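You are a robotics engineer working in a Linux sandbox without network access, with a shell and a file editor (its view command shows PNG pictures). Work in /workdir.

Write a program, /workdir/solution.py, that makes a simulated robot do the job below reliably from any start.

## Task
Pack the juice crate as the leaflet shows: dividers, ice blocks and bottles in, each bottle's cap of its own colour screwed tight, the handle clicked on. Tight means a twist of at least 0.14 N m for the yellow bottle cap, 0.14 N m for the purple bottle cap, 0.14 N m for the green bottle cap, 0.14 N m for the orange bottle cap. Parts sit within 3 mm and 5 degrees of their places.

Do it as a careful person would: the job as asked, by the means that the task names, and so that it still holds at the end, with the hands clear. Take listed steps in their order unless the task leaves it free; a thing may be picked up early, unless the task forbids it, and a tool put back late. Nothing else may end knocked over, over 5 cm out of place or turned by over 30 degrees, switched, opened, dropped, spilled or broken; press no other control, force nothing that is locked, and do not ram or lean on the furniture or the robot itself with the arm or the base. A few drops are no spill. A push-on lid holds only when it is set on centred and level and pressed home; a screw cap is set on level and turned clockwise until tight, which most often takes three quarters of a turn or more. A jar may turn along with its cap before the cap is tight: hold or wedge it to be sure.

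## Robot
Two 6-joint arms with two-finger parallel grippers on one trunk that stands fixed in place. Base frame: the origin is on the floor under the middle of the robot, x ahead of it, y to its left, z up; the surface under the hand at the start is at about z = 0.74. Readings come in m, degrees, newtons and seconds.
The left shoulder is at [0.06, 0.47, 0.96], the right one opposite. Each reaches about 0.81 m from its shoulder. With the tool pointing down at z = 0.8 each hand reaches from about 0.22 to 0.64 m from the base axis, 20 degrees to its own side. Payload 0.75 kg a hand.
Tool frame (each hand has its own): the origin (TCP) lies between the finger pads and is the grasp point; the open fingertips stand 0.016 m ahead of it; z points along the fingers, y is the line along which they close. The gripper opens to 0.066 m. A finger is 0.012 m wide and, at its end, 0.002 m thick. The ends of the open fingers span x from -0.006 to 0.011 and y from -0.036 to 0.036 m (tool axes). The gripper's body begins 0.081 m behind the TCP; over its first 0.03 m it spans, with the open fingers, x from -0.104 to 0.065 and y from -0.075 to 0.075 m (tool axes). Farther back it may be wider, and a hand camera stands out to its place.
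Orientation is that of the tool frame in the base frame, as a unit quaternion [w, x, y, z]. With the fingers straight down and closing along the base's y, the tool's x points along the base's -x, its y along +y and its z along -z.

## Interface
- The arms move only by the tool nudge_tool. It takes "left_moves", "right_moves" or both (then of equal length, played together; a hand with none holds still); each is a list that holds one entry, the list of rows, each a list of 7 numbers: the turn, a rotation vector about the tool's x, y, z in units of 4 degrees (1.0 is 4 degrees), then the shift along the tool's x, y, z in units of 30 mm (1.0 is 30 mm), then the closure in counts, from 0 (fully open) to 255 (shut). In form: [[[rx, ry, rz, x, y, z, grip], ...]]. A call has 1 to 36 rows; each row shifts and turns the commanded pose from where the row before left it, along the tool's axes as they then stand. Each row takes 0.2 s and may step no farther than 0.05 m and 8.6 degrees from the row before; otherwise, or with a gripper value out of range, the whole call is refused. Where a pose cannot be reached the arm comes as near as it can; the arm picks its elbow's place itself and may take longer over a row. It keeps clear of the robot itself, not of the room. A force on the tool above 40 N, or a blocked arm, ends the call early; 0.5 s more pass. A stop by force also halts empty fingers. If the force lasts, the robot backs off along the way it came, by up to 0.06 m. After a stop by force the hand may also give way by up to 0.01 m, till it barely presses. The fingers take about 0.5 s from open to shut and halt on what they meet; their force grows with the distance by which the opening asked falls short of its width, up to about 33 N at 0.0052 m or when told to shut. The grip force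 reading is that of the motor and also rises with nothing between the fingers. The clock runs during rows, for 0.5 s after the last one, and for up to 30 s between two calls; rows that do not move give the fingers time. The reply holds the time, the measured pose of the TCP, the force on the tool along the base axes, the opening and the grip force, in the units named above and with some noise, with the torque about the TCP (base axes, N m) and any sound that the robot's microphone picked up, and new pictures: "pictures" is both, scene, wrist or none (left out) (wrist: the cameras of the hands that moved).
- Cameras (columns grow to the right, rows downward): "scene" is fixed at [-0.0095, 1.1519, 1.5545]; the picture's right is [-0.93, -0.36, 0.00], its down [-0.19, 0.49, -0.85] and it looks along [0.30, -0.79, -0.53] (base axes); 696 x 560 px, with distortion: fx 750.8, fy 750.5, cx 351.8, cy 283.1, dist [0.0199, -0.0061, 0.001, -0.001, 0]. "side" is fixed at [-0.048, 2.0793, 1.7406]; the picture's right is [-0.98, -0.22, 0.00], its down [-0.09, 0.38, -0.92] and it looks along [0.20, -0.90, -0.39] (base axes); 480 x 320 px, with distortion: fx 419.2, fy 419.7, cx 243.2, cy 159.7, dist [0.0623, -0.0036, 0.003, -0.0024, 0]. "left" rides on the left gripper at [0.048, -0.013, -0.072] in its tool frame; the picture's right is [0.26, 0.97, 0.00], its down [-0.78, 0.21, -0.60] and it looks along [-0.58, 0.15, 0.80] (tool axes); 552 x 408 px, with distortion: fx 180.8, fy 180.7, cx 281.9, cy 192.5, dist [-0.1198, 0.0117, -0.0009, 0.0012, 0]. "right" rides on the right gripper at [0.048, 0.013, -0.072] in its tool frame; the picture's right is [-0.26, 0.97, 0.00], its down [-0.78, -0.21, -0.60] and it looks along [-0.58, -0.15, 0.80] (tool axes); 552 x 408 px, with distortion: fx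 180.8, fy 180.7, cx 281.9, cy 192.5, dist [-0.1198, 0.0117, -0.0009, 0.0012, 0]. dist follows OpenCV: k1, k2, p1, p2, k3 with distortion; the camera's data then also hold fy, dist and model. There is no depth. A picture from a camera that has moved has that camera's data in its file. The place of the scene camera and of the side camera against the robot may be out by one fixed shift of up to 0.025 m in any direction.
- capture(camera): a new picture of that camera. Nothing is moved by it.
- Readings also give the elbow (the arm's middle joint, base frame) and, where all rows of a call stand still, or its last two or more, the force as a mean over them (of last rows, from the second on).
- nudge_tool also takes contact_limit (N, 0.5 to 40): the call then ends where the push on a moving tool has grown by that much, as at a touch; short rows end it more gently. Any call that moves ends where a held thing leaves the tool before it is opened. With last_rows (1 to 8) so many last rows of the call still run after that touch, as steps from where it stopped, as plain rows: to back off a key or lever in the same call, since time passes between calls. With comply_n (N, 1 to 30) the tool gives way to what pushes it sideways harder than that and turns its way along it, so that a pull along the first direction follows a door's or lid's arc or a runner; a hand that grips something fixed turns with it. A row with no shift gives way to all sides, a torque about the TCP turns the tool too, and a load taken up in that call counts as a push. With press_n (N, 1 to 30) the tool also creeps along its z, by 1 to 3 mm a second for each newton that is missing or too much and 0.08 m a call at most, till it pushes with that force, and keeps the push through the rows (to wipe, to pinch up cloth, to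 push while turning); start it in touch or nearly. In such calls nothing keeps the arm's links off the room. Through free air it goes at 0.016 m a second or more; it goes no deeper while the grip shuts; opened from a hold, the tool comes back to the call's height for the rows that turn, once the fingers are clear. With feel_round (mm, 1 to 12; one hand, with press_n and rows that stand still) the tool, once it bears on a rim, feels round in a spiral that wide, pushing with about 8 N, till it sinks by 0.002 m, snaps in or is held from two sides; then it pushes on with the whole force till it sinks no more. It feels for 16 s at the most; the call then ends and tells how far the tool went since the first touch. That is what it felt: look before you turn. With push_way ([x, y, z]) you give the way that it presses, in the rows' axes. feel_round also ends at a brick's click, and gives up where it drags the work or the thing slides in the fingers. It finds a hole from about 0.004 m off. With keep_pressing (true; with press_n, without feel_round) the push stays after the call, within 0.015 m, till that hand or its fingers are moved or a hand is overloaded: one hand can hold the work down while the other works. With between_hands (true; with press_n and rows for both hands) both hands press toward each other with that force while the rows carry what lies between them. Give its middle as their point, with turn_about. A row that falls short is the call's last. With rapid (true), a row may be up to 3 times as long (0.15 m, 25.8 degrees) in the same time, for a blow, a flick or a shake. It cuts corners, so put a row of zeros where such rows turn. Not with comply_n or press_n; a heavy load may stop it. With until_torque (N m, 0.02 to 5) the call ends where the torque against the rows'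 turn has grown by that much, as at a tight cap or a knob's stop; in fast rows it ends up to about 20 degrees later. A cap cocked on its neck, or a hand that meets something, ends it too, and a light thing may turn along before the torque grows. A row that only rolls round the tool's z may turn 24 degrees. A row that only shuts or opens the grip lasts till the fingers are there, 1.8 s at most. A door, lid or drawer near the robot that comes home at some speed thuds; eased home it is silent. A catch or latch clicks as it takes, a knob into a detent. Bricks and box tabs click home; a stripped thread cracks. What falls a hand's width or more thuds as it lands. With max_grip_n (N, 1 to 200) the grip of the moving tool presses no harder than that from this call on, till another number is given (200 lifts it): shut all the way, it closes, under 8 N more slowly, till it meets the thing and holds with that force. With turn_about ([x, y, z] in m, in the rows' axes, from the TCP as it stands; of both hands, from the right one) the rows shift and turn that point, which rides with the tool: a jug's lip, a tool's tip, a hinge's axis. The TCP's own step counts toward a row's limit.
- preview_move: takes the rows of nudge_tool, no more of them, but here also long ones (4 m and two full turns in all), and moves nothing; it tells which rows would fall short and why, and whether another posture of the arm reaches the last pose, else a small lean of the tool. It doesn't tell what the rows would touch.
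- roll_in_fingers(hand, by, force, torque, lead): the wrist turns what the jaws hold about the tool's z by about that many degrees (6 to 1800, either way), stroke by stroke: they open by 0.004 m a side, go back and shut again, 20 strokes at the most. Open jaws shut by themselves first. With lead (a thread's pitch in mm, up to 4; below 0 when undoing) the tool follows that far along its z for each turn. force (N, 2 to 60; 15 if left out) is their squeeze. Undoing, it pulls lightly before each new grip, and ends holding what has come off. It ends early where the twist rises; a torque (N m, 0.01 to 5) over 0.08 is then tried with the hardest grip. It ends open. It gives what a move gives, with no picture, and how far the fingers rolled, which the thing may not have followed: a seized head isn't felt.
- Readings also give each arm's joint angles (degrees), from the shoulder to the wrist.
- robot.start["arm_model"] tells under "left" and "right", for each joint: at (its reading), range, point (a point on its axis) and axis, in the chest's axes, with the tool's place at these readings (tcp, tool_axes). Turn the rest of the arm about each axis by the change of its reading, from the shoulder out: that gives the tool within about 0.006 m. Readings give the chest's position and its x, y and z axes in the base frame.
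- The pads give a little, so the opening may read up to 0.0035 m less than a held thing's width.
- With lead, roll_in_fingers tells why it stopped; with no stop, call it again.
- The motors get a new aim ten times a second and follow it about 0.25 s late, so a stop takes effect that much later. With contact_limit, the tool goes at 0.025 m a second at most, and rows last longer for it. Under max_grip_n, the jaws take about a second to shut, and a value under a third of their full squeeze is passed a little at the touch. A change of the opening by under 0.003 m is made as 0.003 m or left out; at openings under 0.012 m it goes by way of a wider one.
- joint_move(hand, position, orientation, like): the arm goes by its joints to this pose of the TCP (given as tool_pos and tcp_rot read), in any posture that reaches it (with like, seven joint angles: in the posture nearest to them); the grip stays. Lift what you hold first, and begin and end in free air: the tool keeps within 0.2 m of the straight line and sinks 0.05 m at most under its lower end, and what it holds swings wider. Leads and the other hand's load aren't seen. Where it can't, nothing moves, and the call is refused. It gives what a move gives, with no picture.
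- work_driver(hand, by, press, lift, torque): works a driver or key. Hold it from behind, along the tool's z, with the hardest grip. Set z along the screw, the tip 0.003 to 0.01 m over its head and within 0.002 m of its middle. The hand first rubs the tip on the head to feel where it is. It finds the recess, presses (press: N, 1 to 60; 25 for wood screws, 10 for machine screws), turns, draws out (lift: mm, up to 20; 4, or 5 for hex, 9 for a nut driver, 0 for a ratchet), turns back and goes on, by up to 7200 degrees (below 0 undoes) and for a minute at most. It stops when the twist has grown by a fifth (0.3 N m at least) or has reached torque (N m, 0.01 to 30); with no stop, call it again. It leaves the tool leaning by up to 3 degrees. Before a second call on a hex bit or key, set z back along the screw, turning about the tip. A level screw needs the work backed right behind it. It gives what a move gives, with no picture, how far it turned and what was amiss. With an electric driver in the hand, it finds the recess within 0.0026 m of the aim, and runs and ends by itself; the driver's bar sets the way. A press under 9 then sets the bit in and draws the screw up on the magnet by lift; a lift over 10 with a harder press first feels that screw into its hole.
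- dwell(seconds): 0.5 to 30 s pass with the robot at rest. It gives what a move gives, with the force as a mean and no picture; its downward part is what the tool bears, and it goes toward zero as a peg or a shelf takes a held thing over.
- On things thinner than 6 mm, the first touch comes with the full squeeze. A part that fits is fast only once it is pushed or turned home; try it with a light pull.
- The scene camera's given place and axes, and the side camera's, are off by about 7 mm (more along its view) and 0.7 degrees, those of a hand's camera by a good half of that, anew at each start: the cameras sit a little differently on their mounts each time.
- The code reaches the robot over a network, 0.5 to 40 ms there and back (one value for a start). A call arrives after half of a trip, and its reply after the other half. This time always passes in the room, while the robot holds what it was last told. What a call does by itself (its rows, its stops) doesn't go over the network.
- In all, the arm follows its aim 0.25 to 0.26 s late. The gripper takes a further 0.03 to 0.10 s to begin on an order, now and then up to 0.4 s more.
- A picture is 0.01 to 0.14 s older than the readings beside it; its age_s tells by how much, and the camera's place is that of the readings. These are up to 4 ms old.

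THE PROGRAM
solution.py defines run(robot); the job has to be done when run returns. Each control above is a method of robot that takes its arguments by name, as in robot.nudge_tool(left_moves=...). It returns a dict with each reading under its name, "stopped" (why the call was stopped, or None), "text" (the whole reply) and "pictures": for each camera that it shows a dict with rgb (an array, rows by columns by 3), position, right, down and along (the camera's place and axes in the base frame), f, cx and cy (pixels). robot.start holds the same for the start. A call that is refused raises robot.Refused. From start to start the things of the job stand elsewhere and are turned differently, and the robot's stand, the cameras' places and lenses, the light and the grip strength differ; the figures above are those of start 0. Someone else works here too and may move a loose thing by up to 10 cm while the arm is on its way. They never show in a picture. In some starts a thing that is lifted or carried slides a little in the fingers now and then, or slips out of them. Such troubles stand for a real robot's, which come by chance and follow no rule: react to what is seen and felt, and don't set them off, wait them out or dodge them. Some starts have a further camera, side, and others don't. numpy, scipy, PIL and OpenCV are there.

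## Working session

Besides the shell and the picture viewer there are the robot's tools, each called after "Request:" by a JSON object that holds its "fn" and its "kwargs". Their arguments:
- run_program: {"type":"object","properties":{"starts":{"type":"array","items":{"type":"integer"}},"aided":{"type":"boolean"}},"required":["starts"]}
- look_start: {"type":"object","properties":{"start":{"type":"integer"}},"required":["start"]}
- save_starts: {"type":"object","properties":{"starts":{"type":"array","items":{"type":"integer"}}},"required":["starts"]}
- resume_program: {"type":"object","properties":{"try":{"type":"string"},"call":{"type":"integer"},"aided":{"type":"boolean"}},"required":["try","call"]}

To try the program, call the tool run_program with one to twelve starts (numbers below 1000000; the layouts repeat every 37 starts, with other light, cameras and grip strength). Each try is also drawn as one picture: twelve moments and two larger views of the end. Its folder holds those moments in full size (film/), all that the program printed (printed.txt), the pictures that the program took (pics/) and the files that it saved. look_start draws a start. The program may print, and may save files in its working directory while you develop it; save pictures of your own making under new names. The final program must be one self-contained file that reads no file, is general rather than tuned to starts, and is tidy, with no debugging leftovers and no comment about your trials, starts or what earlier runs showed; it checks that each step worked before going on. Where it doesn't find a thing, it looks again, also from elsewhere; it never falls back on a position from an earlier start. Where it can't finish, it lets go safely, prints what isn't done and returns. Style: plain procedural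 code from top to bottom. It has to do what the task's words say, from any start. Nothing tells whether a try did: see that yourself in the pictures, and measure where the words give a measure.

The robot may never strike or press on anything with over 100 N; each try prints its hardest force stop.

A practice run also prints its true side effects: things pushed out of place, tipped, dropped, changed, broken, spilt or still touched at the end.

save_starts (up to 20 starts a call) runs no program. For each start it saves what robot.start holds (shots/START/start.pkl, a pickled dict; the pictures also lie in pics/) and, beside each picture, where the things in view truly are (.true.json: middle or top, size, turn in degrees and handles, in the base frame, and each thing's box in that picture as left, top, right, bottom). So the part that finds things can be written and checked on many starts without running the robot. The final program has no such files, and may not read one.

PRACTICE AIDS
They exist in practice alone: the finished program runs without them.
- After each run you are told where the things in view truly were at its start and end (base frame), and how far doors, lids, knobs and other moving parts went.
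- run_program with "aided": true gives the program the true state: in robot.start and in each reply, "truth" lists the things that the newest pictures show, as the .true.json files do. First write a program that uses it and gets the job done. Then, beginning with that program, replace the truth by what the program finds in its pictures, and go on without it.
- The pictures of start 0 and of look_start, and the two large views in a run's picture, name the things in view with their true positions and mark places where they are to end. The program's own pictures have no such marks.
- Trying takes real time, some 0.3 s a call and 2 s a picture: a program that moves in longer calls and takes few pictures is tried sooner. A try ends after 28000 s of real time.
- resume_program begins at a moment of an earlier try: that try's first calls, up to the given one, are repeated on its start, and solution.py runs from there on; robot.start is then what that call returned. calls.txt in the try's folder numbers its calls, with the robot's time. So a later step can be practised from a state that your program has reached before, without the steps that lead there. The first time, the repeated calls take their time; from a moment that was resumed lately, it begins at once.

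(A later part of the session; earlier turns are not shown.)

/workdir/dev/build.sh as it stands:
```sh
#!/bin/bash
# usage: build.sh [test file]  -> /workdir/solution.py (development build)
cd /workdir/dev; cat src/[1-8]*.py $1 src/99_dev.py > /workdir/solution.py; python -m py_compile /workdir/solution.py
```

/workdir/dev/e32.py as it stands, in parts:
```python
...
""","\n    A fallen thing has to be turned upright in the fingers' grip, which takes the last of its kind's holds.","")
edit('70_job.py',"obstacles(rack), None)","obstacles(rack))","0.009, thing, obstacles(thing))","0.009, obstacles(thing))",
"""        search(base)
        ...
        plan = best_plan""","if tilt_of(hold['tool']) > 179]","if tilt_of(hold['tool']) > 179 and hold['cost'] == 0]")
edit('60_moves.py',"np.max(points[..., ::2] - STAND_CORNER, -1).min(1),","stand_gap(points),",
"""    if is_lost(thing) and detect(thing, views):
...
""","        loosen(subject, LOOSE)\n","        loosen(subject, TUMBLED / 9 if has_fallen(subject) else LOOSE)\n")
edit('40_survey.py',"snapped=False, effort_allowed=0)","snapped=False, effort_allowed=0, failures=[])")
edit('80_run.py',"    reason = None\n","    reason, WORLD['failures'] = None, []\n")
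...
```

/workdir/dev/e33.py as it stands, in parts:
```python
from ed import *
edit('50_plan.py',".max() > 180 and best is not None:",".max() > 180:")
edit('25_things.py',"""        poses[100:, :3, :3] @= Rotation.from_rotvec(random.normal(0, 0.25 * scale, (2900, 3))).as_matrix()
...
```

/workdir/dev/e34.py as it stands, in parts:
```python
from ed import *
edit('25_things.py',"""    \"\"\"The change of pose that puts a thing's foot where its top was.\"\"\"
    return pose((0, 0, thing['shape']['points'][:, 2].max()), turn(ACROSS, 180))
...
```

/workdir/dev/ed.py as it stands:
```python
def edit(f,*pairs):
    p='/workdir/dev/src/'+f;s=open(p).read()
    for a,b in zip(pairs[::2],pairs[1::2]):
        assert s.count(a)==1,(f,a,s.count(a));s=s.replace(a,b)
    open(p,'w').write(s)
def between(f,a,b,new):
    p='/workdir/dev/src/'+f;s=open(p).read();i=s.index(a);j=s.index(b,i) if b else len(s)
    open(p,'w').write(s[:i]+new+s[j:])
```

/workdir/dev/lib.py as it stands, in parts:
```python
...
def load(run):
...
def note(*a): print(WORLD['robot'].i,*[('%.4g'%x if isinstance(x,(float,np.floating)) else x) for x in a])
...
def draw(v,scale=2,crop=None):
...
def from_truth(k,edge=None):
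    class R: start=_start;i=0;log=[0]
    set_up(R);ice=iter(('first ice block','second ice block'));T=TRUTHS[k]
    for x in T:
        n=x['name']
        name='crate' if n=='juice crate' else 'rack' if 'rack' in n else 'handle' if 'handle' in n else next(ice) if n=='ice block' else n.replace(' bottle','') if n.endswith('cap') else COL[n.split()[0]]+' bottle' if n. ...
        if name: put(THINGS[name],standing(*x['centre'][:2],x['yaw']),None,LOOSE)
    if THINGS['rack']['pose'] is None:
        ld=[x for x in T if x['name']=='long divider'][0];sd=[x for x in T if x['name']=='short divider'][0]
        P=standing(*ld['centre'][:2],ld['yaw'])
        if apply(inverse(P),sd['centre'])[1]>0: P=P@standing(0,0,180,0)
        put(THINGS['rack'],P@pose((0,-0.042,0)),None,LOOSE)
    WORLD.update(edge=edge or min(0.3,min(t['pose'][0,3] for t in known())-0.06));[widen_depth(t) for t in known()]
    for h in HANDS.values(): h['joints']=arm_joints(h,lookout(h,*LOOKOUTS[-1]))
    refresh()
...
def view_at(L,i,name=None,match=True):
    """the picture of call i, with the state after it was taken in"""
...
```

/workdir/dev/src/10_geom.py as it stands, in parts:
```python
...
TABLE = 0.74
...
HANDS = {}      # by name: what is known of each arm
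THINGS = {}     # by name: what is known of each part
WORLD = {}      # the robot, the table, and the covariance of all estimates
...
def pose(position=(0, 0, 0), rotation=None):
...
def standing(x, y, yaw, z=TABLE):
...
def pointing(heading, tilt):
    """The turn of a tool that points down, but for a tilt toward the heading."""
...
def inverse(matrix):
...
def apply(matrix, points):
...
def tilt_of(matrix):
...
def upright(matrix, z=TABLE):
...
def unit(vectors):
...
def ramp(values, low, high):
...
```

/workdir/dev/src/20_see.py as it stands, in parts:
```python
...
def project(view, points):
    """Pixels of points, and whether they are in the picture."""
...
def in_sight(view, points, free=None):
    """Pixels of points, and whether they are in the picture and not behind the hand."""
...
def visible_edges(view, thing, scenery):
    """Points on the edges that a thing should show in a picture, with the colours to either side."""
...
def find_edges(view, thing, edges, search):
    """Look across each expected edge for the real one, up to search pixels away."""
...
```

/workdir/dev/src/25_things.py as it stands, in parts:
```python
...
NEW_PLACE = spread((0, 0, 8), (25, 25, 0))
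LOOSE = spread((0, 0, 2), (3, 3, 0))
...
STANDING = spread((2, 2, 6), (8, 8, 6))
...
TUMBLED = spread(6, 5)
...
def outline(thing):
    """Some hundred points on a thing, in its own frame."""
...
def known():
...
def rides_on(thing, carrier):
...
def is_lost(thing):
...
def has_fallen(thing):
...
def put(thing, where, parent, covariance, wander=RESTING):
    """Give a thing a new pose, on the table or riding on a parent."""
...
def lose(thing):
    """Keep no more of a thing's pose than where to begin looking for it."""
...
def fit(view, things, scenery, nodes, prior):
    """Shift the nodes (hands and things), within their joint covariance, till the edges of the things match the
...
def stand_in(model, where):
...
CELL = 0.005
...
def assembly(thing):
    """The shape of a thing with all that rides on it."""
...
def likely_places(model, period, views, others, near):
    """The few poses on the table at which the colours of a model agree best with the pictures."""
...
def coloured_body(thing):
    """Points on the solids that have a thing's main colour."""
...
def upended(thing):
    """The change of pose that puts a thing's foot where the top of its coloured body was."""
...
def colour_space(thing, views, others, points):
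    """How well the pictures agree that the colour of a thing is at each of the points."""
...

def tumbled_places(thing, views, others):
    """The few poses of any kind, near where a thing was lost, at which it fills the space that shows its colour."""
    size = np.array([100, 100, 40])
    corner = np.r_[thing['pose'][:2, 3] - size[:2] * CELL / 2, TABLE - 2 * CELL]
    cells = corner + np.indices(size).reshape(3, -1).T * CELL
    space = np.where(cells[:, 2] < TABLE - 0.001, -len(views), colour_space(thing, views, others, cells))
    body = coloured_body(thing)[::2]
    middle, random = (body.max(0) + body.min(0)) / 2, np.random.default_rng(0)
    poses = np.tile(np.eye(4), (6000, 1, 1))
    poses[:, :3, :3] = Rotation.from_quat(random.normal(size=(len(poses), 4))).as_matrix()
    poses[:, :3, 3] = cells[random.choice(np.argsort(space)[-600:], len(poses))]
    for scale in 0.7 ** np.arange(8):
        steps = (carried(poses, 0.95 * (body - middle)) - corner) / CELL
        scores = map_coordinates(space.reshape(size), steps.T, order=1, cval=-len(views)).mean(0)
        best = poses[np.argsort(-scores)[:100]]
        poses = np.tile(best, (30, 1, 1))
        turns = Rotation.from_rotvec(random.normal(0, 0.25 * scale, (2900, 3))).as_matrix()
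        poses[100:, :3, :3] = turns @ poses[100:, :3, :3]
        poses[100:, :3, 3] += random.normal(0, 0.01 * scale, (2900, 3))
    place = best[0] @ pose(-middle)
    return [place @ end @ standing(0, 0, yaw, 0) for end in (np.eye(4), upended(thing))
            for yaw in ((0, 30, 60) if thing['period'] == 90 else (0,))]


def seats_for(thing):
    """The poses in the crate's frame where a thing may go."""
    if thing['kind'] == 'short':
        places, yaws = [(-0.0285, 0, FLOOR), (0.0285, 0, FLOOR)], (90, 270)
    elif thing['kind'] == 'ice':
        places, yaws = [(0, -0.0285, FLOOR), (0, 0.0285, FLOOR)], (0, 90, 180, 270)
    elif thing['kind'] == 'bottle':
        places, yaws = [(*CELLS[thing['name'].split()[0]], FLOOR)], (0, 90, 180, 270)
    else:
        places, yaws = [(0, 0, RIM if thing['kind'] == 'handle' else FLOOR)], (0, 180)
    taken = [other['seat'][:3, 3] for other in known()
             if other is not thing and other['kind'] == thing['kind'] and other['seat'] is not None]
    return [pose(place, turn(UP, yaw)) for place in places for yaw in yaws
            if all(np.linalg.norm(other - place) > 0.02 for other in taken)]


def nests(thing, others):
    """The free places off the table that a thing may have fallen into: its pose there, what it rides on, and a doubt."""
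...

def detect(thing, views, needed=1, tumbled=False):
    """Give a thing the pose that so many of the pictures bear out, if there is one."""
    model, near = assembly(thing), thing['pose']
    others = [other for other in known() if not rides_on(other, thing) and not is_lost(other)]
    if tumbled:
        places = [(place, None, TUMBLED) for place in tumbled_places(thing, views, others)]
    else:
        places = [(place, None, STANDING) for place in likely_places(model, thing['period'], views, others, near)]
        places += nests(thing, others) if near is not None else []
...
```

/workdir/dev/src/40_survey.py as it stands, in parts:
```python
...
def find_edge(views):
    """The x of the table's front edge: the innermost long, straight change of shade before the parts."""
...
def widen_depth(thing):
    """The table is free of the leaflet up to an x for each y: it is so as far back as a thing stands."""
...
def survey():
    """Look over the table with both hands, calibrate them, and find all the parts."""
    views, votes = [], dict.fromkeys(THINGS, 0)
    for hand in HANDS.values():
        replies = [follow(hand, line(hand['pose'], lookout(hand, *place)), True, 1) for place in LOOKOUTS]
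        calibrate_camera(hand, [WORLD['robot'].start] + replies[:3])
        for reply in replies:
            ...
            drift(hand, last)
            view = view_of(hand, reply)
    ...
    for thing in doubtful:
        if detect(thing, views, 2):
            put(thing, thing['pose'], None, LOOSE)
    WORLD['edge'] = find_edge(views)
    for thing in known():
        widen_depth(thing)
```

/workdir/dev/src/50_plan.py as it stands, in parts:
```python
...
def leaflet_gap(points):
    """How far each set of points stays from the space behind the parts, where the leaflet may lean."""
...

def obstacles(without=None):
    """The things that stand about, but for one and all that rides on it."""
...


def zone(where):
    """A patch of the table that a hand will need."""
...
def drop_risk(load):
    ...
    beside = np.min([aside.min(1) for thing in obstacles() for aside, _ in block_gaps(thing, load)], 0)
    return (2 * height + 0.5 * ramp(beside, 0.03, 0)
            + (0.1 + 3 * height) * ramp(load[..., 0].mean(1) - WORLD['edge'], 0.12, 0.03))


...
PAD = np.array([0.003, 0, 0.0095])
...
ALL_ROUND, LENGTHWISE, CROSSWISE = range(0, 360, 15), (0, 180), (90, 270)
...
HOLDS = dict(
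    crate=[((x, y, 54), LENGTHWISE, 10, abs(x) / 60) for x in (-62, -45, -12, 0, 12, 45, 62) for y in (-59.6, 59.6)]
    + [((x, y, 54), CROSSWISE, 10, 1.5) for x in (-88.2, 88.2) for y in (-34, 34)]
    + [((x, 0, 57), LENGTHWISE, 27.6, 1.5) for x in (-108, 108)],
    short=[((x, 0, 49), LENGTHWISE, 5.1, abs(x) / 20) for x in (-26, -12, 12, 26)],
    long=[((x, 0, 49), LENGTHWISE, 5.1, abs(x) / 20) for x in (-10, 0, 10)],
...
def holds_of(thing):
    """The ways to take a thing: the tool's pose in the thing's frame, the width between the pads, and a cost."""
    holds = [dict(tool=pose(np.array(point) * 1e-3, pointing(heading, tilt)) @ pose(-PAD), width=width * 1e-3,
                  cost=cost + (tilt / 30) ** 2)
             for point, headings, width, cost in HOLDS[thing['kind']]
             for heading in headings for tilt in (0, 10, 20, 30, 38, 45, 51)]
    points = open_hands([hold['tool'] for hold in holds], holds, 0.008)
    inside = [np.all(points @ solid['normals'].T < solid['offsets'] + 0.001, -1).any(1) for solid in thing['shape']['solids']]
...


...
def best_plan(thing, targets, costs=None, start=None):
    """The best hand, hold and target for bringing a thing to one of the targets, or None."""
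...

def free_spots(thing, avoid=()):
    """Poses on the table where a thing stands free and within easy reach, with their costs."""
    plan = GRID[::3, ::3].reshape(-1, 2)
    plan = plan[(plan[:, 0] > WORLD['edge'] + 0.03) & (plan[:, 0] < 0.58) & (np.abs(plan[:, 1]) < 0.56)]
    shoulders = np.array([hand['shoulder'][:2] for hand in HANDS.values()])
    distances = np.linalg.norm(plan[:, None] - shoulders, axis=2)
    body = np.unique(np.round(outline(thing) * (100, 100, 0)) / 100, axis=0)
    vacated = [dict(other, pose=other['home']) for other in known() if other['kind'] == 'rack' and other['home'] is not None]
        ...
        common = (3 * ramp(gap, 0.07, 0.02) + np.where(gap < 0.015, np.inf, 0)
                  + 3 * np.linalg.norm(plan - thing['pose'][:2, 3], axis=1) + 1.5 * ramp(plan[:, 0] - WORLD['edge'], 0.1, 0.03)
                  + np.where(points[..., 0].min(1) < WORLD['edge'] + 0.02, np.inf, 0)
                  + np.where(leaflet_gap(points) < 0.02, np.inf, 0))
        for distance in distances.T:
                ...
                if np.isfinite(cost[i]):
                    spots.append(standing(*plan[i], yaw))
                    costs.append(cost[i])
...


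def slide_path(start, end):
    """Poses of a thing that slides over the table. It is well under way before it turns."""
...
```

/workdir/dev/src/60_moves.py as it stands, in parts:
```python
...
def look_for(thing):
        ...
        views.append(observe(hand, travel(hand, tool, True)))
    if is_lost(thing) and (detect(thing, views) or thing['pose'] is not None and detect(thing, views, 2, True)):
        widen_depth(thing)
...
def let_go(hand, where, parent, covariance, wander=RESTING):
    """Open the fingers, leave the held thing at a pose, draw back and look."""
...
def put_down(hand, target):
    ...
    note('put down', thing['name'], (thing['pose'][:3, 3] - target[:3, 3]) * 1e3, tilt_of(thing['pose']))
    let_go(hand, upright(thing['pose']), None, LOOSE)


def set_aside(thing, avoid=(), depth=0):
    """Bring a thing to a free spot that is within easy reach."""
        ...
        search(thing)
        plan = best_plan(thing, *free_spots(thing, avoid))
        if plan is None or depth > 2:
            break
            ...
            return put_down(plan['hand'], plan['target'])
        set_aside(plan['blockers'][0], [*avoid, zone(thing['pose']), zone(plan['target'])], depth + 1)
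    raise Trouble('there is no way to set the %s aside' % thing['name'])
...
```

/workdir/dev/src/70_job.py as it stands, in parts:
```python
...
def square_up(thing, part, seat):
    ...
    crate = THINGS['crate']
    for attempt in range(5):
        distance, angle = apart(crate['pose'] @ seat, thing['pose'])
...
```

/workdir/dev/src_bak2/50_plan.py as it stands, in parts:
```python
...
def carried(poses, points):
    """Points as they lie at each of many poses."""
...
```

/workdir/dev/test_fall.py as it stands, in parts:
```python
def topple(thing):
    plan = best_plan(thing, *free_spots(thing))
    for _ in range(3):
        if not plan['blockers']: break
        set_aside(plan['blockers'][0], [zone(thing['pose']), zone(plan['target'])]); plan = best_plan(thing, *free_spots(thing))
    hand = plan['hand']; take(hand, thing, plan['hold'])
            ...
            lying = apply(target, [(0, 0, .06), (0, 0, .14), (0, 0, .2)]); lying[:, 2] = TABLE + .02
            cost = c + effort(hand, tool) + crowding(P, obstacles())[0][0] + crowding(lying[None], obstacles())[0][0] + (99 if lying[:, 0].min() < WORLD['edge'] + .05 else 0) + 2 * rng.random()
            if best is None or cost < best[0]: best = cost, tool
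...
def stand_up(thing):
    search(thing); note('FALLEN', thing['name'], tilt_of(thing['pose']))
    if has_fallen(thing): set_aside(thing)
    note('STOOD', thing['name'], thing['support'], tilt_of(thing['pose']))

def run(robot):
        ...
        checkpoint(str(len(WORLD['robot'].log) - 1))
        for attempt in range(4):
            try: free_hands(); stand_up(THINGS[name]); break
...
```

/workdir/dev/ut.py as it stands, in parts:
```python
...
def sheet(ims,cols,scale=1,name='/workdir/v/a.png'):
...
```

Request:
{"fn": "run_program", "kwargs": {"starts": [10,12,14,17], "aided": true}}

```text
start 10: the program ran to its end; ended at 316 s after 103 calls; force stops 0; side effects: none; picture: runs/018_start10/film.png
truly, at the start (base frame, m): juice crate middle [0.479, 0.003, 0.78], turned -41.0 degrees; short divider middle [0.514, 0.265, 0.775], turned -91.0 degrees; short divider middle [0.556, 0.265, 0.775], turned -91.0 degrees; long divider middle [0.598, 0.264, 0.775], turned -91.0 degrees; ice block middle [0.303, 0.466, 0.792], turned -16.0 degrees; ice block middle [0.428, 0.283, 0.792], turned 78.0 degrees; lemon juice bottle middle [0.512, -0.457, 0.8], turned -70.0 degrees; beetroot juice bottle middle [0.337, -0.471, 0.8], turned 75.0 degrees; apple juice bottle middle [0.54, -0.223, 0.8], turned -149.0 degrees; carrot juice bottle middle [0.343, -0.178, 0.8], turned 6.0 degrees; yellow bottle cap middle [0.386, 0.177, 0.748], turned 130.0 degrees; purple bottle cap middle [0.396, -0.247, 0.748], turned 14.0 degrees; green bottle cap middle [0.306, 0.082, 0.748], turned -43.0 degrees; orange bottle cap middle [0.542, -0.312, 0.748], turned 141.0 degrees; carrying handle middle [0.454, 0.448, 0.804], turned 38.0 degrees; divider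 rack middle [0.556, 0.265, 0.751], turned -91.0 degrees
truly, at the end (base frame, m): juice crate middle [0.479, 0.003, 0.78], turned -41.0 degrees; short divider middle [0.514, 0.265, 0.775], turned -91.0 degrees; short divider middle [0.556, 0.265, 0.775], turned -91.0 degrees; long divider middle [0.598, 0.264, 0.775], turned -91.0 degrees; ice block middle [0.303, 0.466, 0.792], turned -16.0 degrees; ice block middle [0.421, 0.217, 0.763], turned 112.0 degrees; lemon juice bottle middle [0.475, -0.492, 0.764], turned -169.0 degrees; beetroot juice bottle middle [0.337, -0.471, 0.8], turned 75.0 degrees; apple juice bottle middle [0.54, -0.223, 0.8], turned -149.0 degrees; carrot juice bottle middle [0.343, -0.178, 0.8], turned 6.0 degrees; yellow bottle cap middle [0.386, 0.177, 0.748], turned 130.0 degrees; purple bottle cap middle [0.396, -0.247, 0.748], turned 14.0 degrees; green bottle cap middle [0.306, 0.082, 0.748], turned -43.0 degrees; orange bottle cap middle [0.542, -0.312, 0.748], turned 141.0 degrees; carrying handle middle [0.469, 0.428, 0.752], turned 50.0 degrees; divider rack middle [0.556, 0.265, 0.751], turned -91.0 degrees
calls 105 wall 259

start 12: the program ran to its end; ended at 292 s after 107 calls; force stops 0; side effects: none; picture: runs/018_start12/film.png
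truly, at the start (base frame, m): juice crate middle [0.477, 0.037, 0.78], turned 89.0 degrees; short divider middle [0.526, 0.312, 0.775], turned -98.0 degrees; short divider middle [0.567, 0.306, 0.775], turned -98.0 degrees; long divider middle [0.609, 0.301, 0.775], turned -98.0 degrees; ice block middle [0.403, 0.309, 0.792], turned 117.0 degrees; ice block middle [0.307, 0.36, 0.792], turned 168.0 degrees; lemon juice bottle middle [0.535, -0.225, 0.8], turned 92.0 degrees; beetroot juice bottle middle [0.357, -0.175, 0.8], turned 93.0 degrees; apple juice bottle middle [0.719, -0.284, 0.8], turned 125.0 degrees; carrot juice bottle middle [0.443, -0.411, 0.8], turned -78.0 degrees; yellow bottle cap middle [0.3, 0.187, 0.748], turned -88.0 degrees; purple bottle cap middle [0.587, 0.044, 0.748], turned -100.0 degrees; green bottle cap middle [0.432, 0.231, 0.748], turned -4.0 degrees; orange bottle cap middle [0.349, 0.025, 0.748], turned -113.0 degrees; carrying handle middle [0.495, 0.43, 0.804], turned -2.0 degrees
truly, at the end (base frame, m): juice crate middle [0.477, 0.037, 0.78], turned 89.0 degrees; short divider middle [0.526, 0.312, 0.775], turned -98.0 degrees; short divider middle [0.567, 0.306, 0.775], turned -98.0 degrees; long divider middle [0.609, 0.301, 0.775], turned -98.0 degrees; ice block middle [0.441, 0.602, 0.763], turned 135.0 degrees; ice block middle [0.307, 0.36, 0.792], turned 168.0 degrees; lemon juice bottle middle [0.469, -0.287, 0.8], turned 25.0 degrees; beetroot juice bottle middle [0.357, -0.175, 0.8], turned 93.0 degrees; apple juice bottle middle [0.719, -0.284, 0.8], turned 125.0 degrees; carrot juice bottle middle [0.393, -0.466, 0.8], turned -78.0 degrees; yellow bottle cap middle [0.3, 0.187, 0.748], turned -88.0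 degrees; purple bottle cap middle [0.587, 0.044, 0.748], turned -100.0 degrees; green bottle cap middle [0.432, 0.231, 0.748], turned -4.0 degrees; orange bottle cap middle [0.349, 0.025, 0.748], turned -113.0 degrees; carrying handle middle [0.469, 0.474, 0.752], turned 7.0 degrees; divider rack middle [0.567, 0.306, 0.751], turned -98.0 degrees
calls 109 wall 246

start 14: the program ran to its end; ended at 421 s after 165 calls; force stops 0; side effects: none; picture: runs/018_start14/film.png
truly, at the start (base frame, m): juice crate middle [0.566, 0.004, 0.78], turned -71.0 degrees; short divider middle [0.56, 0.269, 0.775], turned -84.0 degrees; short divider middle [0.602, 0.274, 0.775], turned -84.0 degrees; long divider middle [0.643, 0.278, 0.775], turned -84.0 degrees; ice block middle [0.371, 0.261, 0.792], turned -79.0 degrees; ice block middle [0.382, 0.15, 0.792], turned -4.0 degrees; lemon juice bottle middle [0.677, -0.34, 0.8], turned -118.0 degrees; beetroot juice bottle middle [0.607, -0.174, 0.8], turned -70.0 degrees; apple juice bottle middle [0.504, -0.368, 0.8], turned 88.0 degrees; carrot juice bottle middle [0.373, -0.4, 0.8], turned -20.0 degrees; yellow bottle cap middle [0.288, 0.144, 0.748], turned 125.0 degrees; purple bottle cap middle [0.343, 0.022, 0.748], turned -144.0 degrees; green bottle cap middle [0.27, -0.092, 0.748], turned 155.0 degrees; orange bottle cap middle [0.42, -0.097, 0.748], turned -160.0 degrees; carrying handle middle [0.495, 0.469, 0.804], turned 5.0 degrees; divider rack middle [0.602, 0.274, 0.751], turned -84.0 degrees
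truly, at the end (base frame, m): juice crate middle [0.566, 0.004, 0.78], turned -71.0 degrees; short divider middle [0.56, 0.269, 0.775], turned -84.0 degrees; short divider middle [0.602, 0.274, 0.775], turned -84.0 degrees; long divider middle [0.643, 0.278, 0.775], turned -84.0 degrees; ice block middle [0.438, 0.351, 0.792], turned -20.0 degrees; ice block middle [0.39, 0.142, 0.792], turned 54.0 degrees; lemon juice bottle middle [0.444, -0.262, 0.8], turned 101.0 degrees; beetroot juice bottle middle [0.607, -0.174, 0.8], turned -70.0 degrees; apple juice bottle middle [0.504, -0.368, 0.8], turned 88.0 degrees; carrot juice bottle middle [0.373, -0.4, 0.8], turned -20.0 degrees; yellow bottle cap middle [0.288, 0.144, 0.748], turned 125.0 degrees; purple bottle cap middle [0.343, 0.022, 0.748], turned -144.0 degrees; green bottle cap middle [0.27, -0.092, 0.748], turned 155.0 degrees; orange bottle cap middle [0.42, -0.097, 0.748], turned -160.0 degrees; carrying handle middle [0.478, 0.462, 0.752], turned -4.0 degrees; divider rack middle [0.602, 0.274, 0.751], turned -84.0 degrees
calls 167 wall 349

start 17: the program ran to its end; ended at 310 s after 102 calls; force stops 0; side effects: none; picture: runs/018_start17/film.png
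truly, at the start (base frame, m): juice crate middle [0.456, -0.032, 0.78], turned 75.0 degrees; short divider middle [0.391, 0.224, 0.775], turned -109.0 degrees; short divider middle [0.431, 0.21, 0.775], turned -109.0 degrees; long divider middle [0.471, 0.196, 0.775], turned -109.0 degrees; ice block middle [0.284, 0.216, 0.792], turned -88.0 degrees; ice block middle [0.309, 0.296, 0.792], turned -72.0 degrees; lemon juice bottle middle [0.377, -0.286, 0.8], turned 62.0 degrees; beetroot juice bottle middle [0.528, -0.459, 0.8], turned 168.0 degrees; apple juice bottle middle [0.289, -0.52, 0.8], turned 145.0 degrees; carrot juice bottle middle [0.476, -0.321, 0.8], turned -165.0 degrees; yellow bottle cap middle [0.3, -0.077, 0.748], turned 23.0 degrees; purple bottle cap middle [0.294, -0.315, 0.748], turned 4.0 degrees; green bottle cap middle [0.29, -0.215, 0.748], turned 39.0 degrees; orange bottle cap middle [0.463, -0.231, 0.748], turned -96.0 degrees; carrying handle middle [0.37, 0.418, 0.804], turned 31.0 degrees; divider rack middle [0.431, 0.21, 0.751], turned -109.0 degrees
truly, at the end (base frame, m): juice crate middle [0.456, -0.032, 0.78], turned 75.0 degrees; short divider middle [0.391, 0.224, 0.775], turned -109.0 degrees; short divider middle [0.431, 0.21, 0.775], turned -109.0 degrees; long divider middle [0.471, 0.196, 0.775], turned -109.0 degrees; ice block middle [0.284, 0.216, 0.792], turned -88.0 degrees; ice block middle [0.399, 0.609, 0.763], turned -90.0 degrees; lemon juice bottle middle [0.409, -0.34, 0.769], turned 151.0 degrees; beetroot juice bottle middle [0.528, -0.459, 0.8], turned 168.0 degrees; apple juice bottle middle [0.289, -0.52, 0.8], turned 145.0 degrees; carrot juice bottle middle [0.479, -0.321, 0.8], turned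 -167.0 degrees; yellow bottle cap middle [0.3, -0.077, 0.748], turned 23.0 degrees; purple bottle cap middle [0.294, -0.315, 0.748], turned 4.0 degrees; green bottle cap middle [0.29, -0.215, 0.748], turned 39.0 degrees; orange bottle cap middle [0.463, -0.231, 0.748], turned -96.0 degrees; carrying handle middle [0.324, 0.379, 0.752], turned -56.0 degrees; divider rack middle [0.431, 0.21, 0.751], turned -109.0 degrees
calls 104 wall 260
```

```bash
cd /workdir/dev; for d in ../runs/018*; do echo == $d; sed -n '/TOPPLED/,$p' $d/notes.txt | grep -E "TOPP|FALLEN|STOOD|TROUBLE|found|aside|recheck|gone" | cut -c1-125 | uniq -f2 ; done
```

```text
== ../runs/018_start10
22 69s TOPPLED first ice block
35 114s found first ice block [401.8 264.8 763.7] None 1.17 90.8 was [403.8 278.0]
35 114s FALLEN first ice block 90.8
35 114s TROUBLE there is no way to set the first ice block aside
35 114s FALLEN first ice block 90.8
35 114s TROUBLE there is no way to set the first ice block aside
35 114s FALLEN first ice block 90.8
35 114s TROUBLE there is no way to set the first ice block aside
35 114s FALLEN first ice block 90.8
35 114s TROUBLE there is no way to set the first ice block aside
48 140s TOPPLED yellow bottle
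49 143s found yellow bottle [468.5 -459.8 740.0] None 0.643 0 was [464.9 -416.2]
49 143s FALLEN yellow bottle 0
49 143s STOOD yellow bottle 0.432 0
60 166s TOPPLED handle
73 209s TROUBLE the handle is nowhere to be seen
101 309s found handle [420.0 467.9 747.7] None 1.07 92.1 was [450.1 457.9]
101 309s FALLEN handle 92.1
101 309s TROUBLE there is no way to set the handle aside
101 309s FALLEN handle 92.1
101 309s TROUBLE there is no way to set the handle aside
== ../runs/018_start12
24 71s TOPPLED first ice block
26 80s found first ice block [418.3 587.4 740.0] None 0.634 0 was [391.3 552.5]
26 80s FALLEN first ice block 0
26 80s STOOD first ice block 0.526 0
39 109s TOPPLED yellow bottle
53 160s found yellow bottle [461.4 -294.7 762.1] None 1.17 90.2 was [470.6 -274.7]
53 160s FALLEN yellow bottle 90.2
53 160s aside yellow bottle right 8.39 [0.47 -0.29] ['orange bottle']
53 160s aside orange bottle right 0.218 [0.39 -0.47] []
65 184s aside yellow bottle right 2.84 [0.47 -0.29] []
78 211s STOOD yellow bottle 0.798 0
80 219s gone [('first ice block', '0.21 0.36 90')]
92 238s TOPPLED handle
94 245s found first ice block [416.0 584.2 740.0] None 0.616 0 was [416.4 585.1]
105 283s found handle [473.7 414.5 756.2] None 1.02 95.5 was [451.1 462.0]
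105 283s FALLEN handle 95.5
105 283s TROUBLE there is no way to set the handle aside
105 283s FALLEN handle 95.5
105 283s TROUBLE there is no way to set the handle aside
105 283s FALLEN handle 95.5
105 283s TROUBLE there is no way to set the handle aside
105 283s FALLEN handle 95.5
105 283s TROUBLE there is no way to set the handle aside
== ../runs/018_start14
22 70s TOPPLED first ice block
35 119s found first ice block [330.1 348.7 759.9] None 1.15 88.2 was [360.8 352.5]
35 119s FALLEN first ice block 88.2
35 119s aside first ice block left 10.3 [0.44 0.36] ['second ice block']
35 119s aside second ice block left 0.448 [0.39 0.18] []
47 145s aside first ice block left 10.4 [0.45 0.36] ['second ice block']
47 145s aside second ice block left 0.358 [0.39 0.18] []
60 164s aside first ice block left 10.4 [0.45 0.36] ['second ice block']
60 164s aside second ice block left 0.352 [0.39 0.18] []
70 179s aside first ice block left 10.4 [0.45 0.36] ['second ice block']
70 179s aside second ice block left 0.356 [0.39 0.18] []
81 196s TROUBLE there is no way to set the first ice block aside
82 197s FALLEN first ice block 89
82 197s aside first ice block left 10.3 [0.42 0.31] ['second ice block']
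82 197s aside second ice block left 1.39 [0.39 0.15] []
92 214s aside first ice block left 5.18 [0.44 0.36] []
103 240s STOOD first ice block 0.908 1.21e-06
114 267s TOPPLED yellow bottle
127 312s found yellow bottle [448.6 -264.5 762.0] None 1.14 88.7 was [453.0 -258.2]
127 312s FALLEN yellow bottle 88.7
127 312s aside yellow bottle right 7.41 [0.45 -0.26] []
139 344s STOOD yellow bottle 0.903 0
150 368s TOPPLED handle
163 412s found handle [480.2 532.9 757.7] None 1.04 96.6 was [480.7 519.5]
163 412s FALLEN handle 96.6
163 412s TROUBLE there is no way to set the handle aside
163 412s FALLEN handle 96.6
163 412s TROUBLE there is no way to set the handle aside
163 412s FALLEN handle 96.6
163 412s TROUBLE there is no way to set the handle aside
163 412s FALLEN handle 96.6
163 412s TROUBLE there is no way to set the handle aside
== ../runs/018_start17
23 73s TOPPLED first ice block
24 77s found first ice block [386.5 585.1 740.0] None 0.638 0 was [360.2 552.3]
24 77s FALLEN first ice block 0
24 77s STOOD first ice block 0.309 0
36 98s TOPPLED yellow bottle
49 142s found yellow bottle [418.2 -303.7 793.2] None 0.649 109 was [374.0 -406.2]
49 142s FALLEN yellow bottle 109
49 142s TROUBLE there is no way to set the yellow bottle aside
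49 142s FALLEN yellow bottle 109
49 142s TROUBLE there is no way to set the yellow bottle aside
49 142s FALLEN yellow bottle 109
49 142s TROUBLE there is no way to set the yellow bottle aside
49 142s FALLEN yellow bottle 109
49 142s TROUBLE there is no way to set the yellow bottle aside
59 166s TOPPLED handle
72 210s TROUBLE the handle is nowhere to be seen
100 304s found handle [301.1 361.6 740.0] None 0.422 0 was [372.9 411.4]
100 304s FALLEN handle 0
100 304s STOOD handle 1 0
```

```bash
cd /workdir/dev; cat > e35.py <<'E'
from ed import *
between('25_things.py','def tumbled_places',None,'''def tumbled_places(thing, views, others):
    """Poses of any kind, near where a thing was lost, at which it fills the space that shows its colour.
    They are bred from random poses, half of which lie flat."""
    size = np.array([100, 100, 40])
    corner = np.r_[thing['pose'][:2, 3] - size[:2] * CELL / 2, TABLE - 2 * CELL]
    cells = corner + np.indices(size).reshape(3, -1).T * CELL
    space = np.where(cells[:, 2] < TABLE - 0.001, -len(views), colour_space(thing, views, others, cells))
    body, random, count = coloured_body(thing)[::2], np.random.default_rng(0), 12000
    middle = (body.max(0) + body.min(0)) / 2
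    body = 0.95 * (body - middle)
    angles = random.uniform(0, 360, (count, 3))
    angles[::2, 1:] = 90, 0
    poses = np.tile(np.eye(4), (count, 1, 1))
    poses[:, :3, :3] = Rotation.from_euler('ZXZ', angles, degrees=True).as_matrix()
    poses[:, :3, 3] = (cells[random.choice(np.argsort(space)[-600:], count)]
                       - np.einsum('nij,nj->ni', poses[:, :3, :3], random.choice(body, count)))
    for scale in 0.75 ** np.arange(10):
        steps = (carried(poses, body) - corner) / CELL
        scores = map_coordinates(space.reshape(size), steps.T, order=1, cval=-len(views)).mean(0)
        poses = np.tile(poses[np.argsort(-scores)[:100]], (30, 1, 1))
        turns = Rotation.from_rotvec(random.normal(0, 0.2 * scale, (2900, 3))).as_matrix()
        poses[100:, :3, :3] = turns @ poses[100:, :3, :3]
        poses[100:, :3, 3] += random.normal(0, 0.01 * scale, (2900, 3))
    return [poses[0] @ pose(-middle) @ end @ standing(0, 0, yaw, 0) for end in (np.eye(4), upended(thing))
            for yaw in ((0, 30, 60) if thing['period'] == 90 else (0,))]


'''+(lambda s:s[s.index('def seats_for'):s.index('def detect(')])(open('/workdir/dev/src/25_things.py').read())+'''def trial_fits(model, place, prior, views, others, count):
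    """Fits of a model, from a pose, to each of so many of the nearest pictures that show that place."""
    trials = []
    for view in sorted(views, key=lambda view: np.linalg.norm(view['camera'][:3, 3] - place[:3, 3])):
        if len(trials) < count and in_sight(view, apply(place, model['points']))[1].mean() > 0.6:
            trial = stand_in(model, place)
            fit(dict(view, hand=None), [trial], others + [trial], [trial], prior)
            if trial['expected'] > 6:
                trials.append(trial)
    return trials


def detect(thing, views):
    """Give a thing the pose that the pictures bear out best, if there is one. It takes several pictures to find
    a thing that has toppled, and a very good fit to rule that out in one."""
    model, near, needed = assembly(thing), thing['pose'], min(len(views), 2)
    others = [other for other in known() if not rides_on(other, thing) and not is_lost(other)]
    places = [(place, None, STANDING) for place in likely_places(model, thing['period'], views, others, near)]
    may_topple = near is not None and thing['kind'] not in ('crate', 'rack')
    if may_topple:
        places += nests(thing, others)
    if may_topple and needed > 1:
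        places += [(place, None, TUMBLED) for place in tumbled_places(thing, views, others)]
    best, best_worth = None, 0.75 if may_topple and needed == 1 else 0.55
    for place, base, prior in places:
        trials = trial_fits(model, place, prior, views, others, 2 * needed)
        good = [trial for trial in trials if trial['support'] > 0.55 and tilt_of(inverse(place) @ trial['pose']) < 12
                and abs(trial['pose'][2, 3] - place[2, 3]) < 0.03]
        if len(good) >= needed:
            worth = np.mean([trial['support'] for trial in trials]) + 0.05 * len(good) + 0.1 * bool(base)
            where = good[0]['pose']
            if worth > best_worth:
                on_table = tilt_of(place) < 8 and abs(place[2, 3] - TABLE) < 0.01 and not base
                best = (upright(where), None, NEW_PLACE) if on_table else (place if base else where, base, prior)
                best_worth = worth
    if best:
        put(thing, *best)
        note('found', thing['name'], thing['pose'][:3, 3] * 1e3, best[1] and best[1]['name'], best_worth, tilt_of(thing['pose']), 'was', near is not None and near[:2, 3] * 1e3)
    return bool(best)
''')
edit('40_survey.py',"detect(thing, views, 2)","detect(thing, views)")
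edit('60_moves.py',"(detect(thing, views) or thing['pose'] is not None and detect(thing, views, 2, True))","detect(thing, views)")
edit('50_plan.py',"""    holds = [dict(tool=pose(np.array(point) * 1e-3, pointing(heading, tilt)) @ pose(-PAD), width=width * 1e-3,
                  cost=cost + (tilt / 30) ** 2)
             for point, headings, width, cost in HOLDS[thing['kind']]
             for heading in headings for tilt in (0, 10, 20, 30, 38, 45, 51)]
""","""    tilts = {tilt: (tilt / 30) ** 2 for tilt in (0, 10, 20, 30, 38, 45, 51)}
    if has_fallen(thing):
        tilts = {side * tilt: 0 for side in (-1, 1) for tilt in (0, 20, 39, 45, 51, 70, 90)}
    holds = [dict(tool=pose(np.array(point) * 1e-3, pointing(heading, tilt)) @ pose(-PAD), width=width * 1e-3,
                  cost=cost + tilts[tilt] + 6 * (has_fallen(thing) and headings is ALL_ROUND))
             for point, headings, width, cost in HOLDS[thing['kind']] for heading in headings for tilt in tilts]
""",'''def free_spots(thing, avoid=()):
    """Poses on the table where a thing stands free and within easy reach, with their costs."""''','''def free_spots(thing, avoid=(), stance=np.eye(4)):
    """Poses on the table where a thing stands, or has another stance, free and within easy reach, with their costs."""''',
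"np.round(outline(thing) * (100, 100, 0))","np.round(apply(stance, outline(thing)) * (100, 100, 0))","spots.append(standing(*plan[i], yaw))","spots.append(standing(*plan[i], yaw) @ stance)",
"def slide_path(",'''def aside_plan(thing, avoid):
    """The best plan for standing a thing on a free spot. If it lies so that no hand can stand it up, the plan is to
    lay it down with its top toward a shoulder."""
    plan = best_plan(thing, *free_spots(thing, avoid))
    if plan or tilt_of(thing['pose']) < 80:
        return plan
    middle = apply(thing['pose'], outline(thing)).mean(0)
    spots, costs = free_spots(thing, avoid, inverse(standing(*middle[:2], 0)) @ thing['pose'])
    return best_plan(thing, spots, [cost + 4 * min(1 - unit(hand['shoulder'] - spot[:3, 3]) @ spot[:3, 2] for hand in HANDS.values())
                                    for spot, cost in zip(spots, costs)])


def zones_of(thing, plan):
    """The patches of the table that the hand will need for a plan."""
    return [zone(where @ plan['hold']['tool'] @ pose((0, 0, -back)))
            for where in (thing['pose'], plan['target']) for back in (0, 0.12)]


def slide_path(''')
edit('60_moves.py',"        plan = best_plan(thing, *free_spots(thing, avoid))\n","        plan = aside_plan(thing, avoid)\n",
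"[*avoid, zone(thing['pose']), zone(plan['target'])]","[*avoid, *zones_of(thing, plan)]",
"    let_go(hand, upright(thing['pose']), None, LOOSE)\n","""    if tilt_of(target) < 8:
        let_go(hand, upright(thing['pose']), None, LOOSE)
    else:
        let_go(hand, thing['pose'], None, TUMBLED / 4)
""")
edit('70_job.py',"[zone(thing['pose']), zone(plan['target'])]","zones_of(thing, plan)")
edit('../test_fall.py',"    if has_fallen(thing): set_aside(thing)\n","    for _ in range(3):\n        if has_fallen(thing): set_aside(thing)\n")
E
python e35.py; cat > t23.py <<'E'
from lib import *
import lib
# offline: find fallen things in the pictures of runs, and plan for them. usage: run:thing:first:last ...
ims=[];lib.note=lambda *a:print(*[('%.3g'%x if isinstance(x,float) else x) for x in a[:-2]],end=' ')
for arg in sys.argv[1:]:
    run_,name,a,b=arg.split(':');a=int(a);b=int(b);L=load(run_)
    V=[view_at(L,i,match=False) for i in range(a,b+1) if L[i][2].get('pictures')]
    t=next(x for n,x in THINGS.items() if name in n)
    for n,x in THINGS.items():
        p=L[b][3]['things'][n]['parent']
        if p in THINGS: x['parent']=THINGS[p];x['local']=inverse(THINGS[p]['pose'])@x['pose']
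    lose(t);WORLD['edge']=0.25;[widen_depth(x) for x in known()]
    t0=time.time();ok=detect(t,V);t1=time.time();p=ok and aside_plan(t,[])
    print(arg,len(V),ok,'%.1fs %.1fs'%(t1-t0,time.time()-t1),p and (p['hand']['name'],round(p['cost'],1),round(tilt_of(p['target'])),[x['name'] for x in p['blockers']]))
    V=[v for v in V if in_sight(v,apply(t["pose"],outline(t)))[1].mean()>.7];V.sort(key=lambda v:np.linalg.norm(v['camera'][:3,3]-t['pose'][:3,3]))
    for v in V[:1]:
        e=visible_edges(v,t,known());v['matches']=[find_edges(v,t,e,3)] if e else [];c=project(v,apply(t['pose'],[(0,0,.06)]))[0][0];c=np.clip(c,(80,80),(470,328))
        ims.append(draw(v,1.5,np.array([c[0]-80,c[1]-80,c[0]+80,c[1]+80]).astype(int).tolist()))
sheet(ims,5)
E
python t23.py 018_start10:first\ ice:23:35 018_start10:handle:61:73 018_start12:handle:93:105 018_start14:handle:151:163 018_start17:yellow\ b:37:49 018_start17:handle:60:72 018_start17:first\ ice:37:49 018_start10:yellow\ b:61:73 018_start12:first\ ice:93:105  017_start11:purple\ b:174:187
```

```text
found first ice block [401.83 264.98 763.41] None 1.16 90.3 018_start10:first ice:23:35 12 True 1.8s 0.4s ('left', np.float64(7.5), 0, ['yellow cap'])
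found handle [419.44 468.25 749.34] None 1.08 91.9 018_start10:handle:61:73 12 True 1.4s 0.8s ('left', np.float64(13.7), 0, [])
found handle [473.58 414.76 755.9 ] None 1.02 95.5 018_start12:handle:93:105 12 True 1.3s 0.8s ('left', np.float64(11.0), 0, [])
found handle [480.37 533.22 757.42] None 1.05 97.4 018_start14:handle:151:163 12 True 1.4s 0.9s ('left', np.float64(9.5), 0, [])
found yellow bottle [ 437.06 -304.43  766.94] None 0.972 91.4 018_start17:yellow b:37:49 12 True 1.6s 0.6s ('right', np.float64(6.9), 0, [])
found handle [380.95 416.61 751.81] None 0.848 92.3 018_start17:handle:60:72 12 True 1.7s 2.1s ('left', np.float64(12.5), 92, [])
found first ice block [377.93 565.62 768.79] None 1.18 93.1 018_start17:first ice:37:49 12 True 1.5s 0.4s ('left', np.float64(1.1), 0, [])
found yellow bottle [ 465.86 -438.71  761.98] None 1.16 90.3 018_start10:yellow b:61:73 12 True 2.1s 0.6s ('right', np.float64(3.7), 0, [])
found first ice block [401.94 566.35 765.82] None 1.13 91.4 018_start12:first ice:93:105 12 True 1.6s 0.5s ('left', np.float64(2.9), 0, [])
found purple bottle [381.54 144.93 811.32] None 1.04 124 017_start11:purple b:174:187 12 True 1.5s 0.5s ('left', np.float64(6.3), 0, [])
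```

View /workdir/v/a.png

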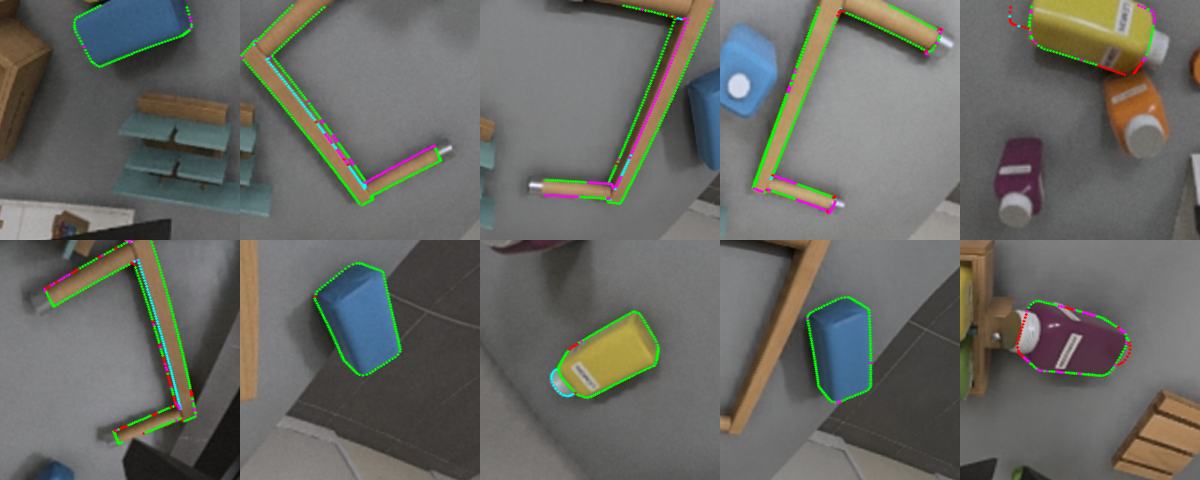

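```bash
cd /workdir/dev; cat > e36.py <<'E'
from ed import *
edit('40_survey.py',"""    WORLD['edge'] = find_edge(views)
""","""    ys = [y for thing in known() for y in apply(thing['pose'], outline(thing))[:, 1]]
    WORLD.update(edge=find_edge(views), sides=(min(ys + [-0.4]), max(ys + [0.4])))
""")
edit('50_plan.py',"""def free_spots(thing""","""def inland(points):
    \"\"\"How far each set of points stays inside the part of the table that is known to be there.\"\"\"
    right, left = WORLD['sides']
    return np.min([points[..., 0] - WORLD['edge'] - 0.02, points[..., 1] - right, left - points[..., 1]], 0).min(-1)


def free_spots(thing""","    plan = plan[(plan[:, 0] > WORLD['edge'] + 0.03) & (plan[:, 0] < 0.58) & (np.abs(plan[:, 1]) < 0.56)]\n",
"    plan = plan[(inland(plan[:, None]) > 0) & (plan[:, 0] < 0.58)]\n",
""" + 1.5 * ramp(plan[:, 0] - WORLD['edge'], 0.1, 0.03)
                  + np.where(points[..., 0].min(1) < WORLD['edge'] + 0.02, np.inf, 0)
                  + np.where(leaflet_gap(points) < 0.02, np.inf, 0))""",""" + 1.5 * ramp(inland(points), 0.06, 0)
                  + np.where((inland(points) < 0) | (leaflet_gap(points) < 0.02), np.inf, 0))""",
"""    return (2 * height + 0.5 * ramp(beside, 0.03, 0)
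            + (0.1 + 3 * height) * ramp(load[..., 0].mean(1) - WORLD['edge'], 0.12, 0.03))""",
"""    return 2 * height + 0.5 * ramp(beside, 0.03, 0) + (0.1 + 3 * height) * ramp(inland(load), 0.07, -0.02)""")
s=open('/workdir/dev/src/50_plan.py').read();i=s.index('def inland');j=s.index('def free_spots');blk=s[i:j];s=s[:i]+s[j:];s=s.replace('def obstacles(',blk+'def obstacles(');open('/workdir/dev/src/50_plan.py','w').write(s)
edit('../lib.py',"    WORLD.update(edge=edge or","    ys=[y for t in known() for y in apply(t['pose'],outline(t))[:,1]];WORLD['sides']=(min(ys+[-.4]),max(ys+[.4]))\n    WORLD.update(edge=edge or")
edit('../t23.py',"WORLD['edge']=0.25;","WORLD['edge']=0.25;WORLD['sides']=(-.5,.55);")
edit('../test_fall.py',"lying[:, 0].min() < WORLD['edge'] + .05","inland(lying) < .02","for attempt in range(4)","for attempt in range(5)")
E
python e36.py; ./build.sh test_fall.py
```

```text
(no output)
```

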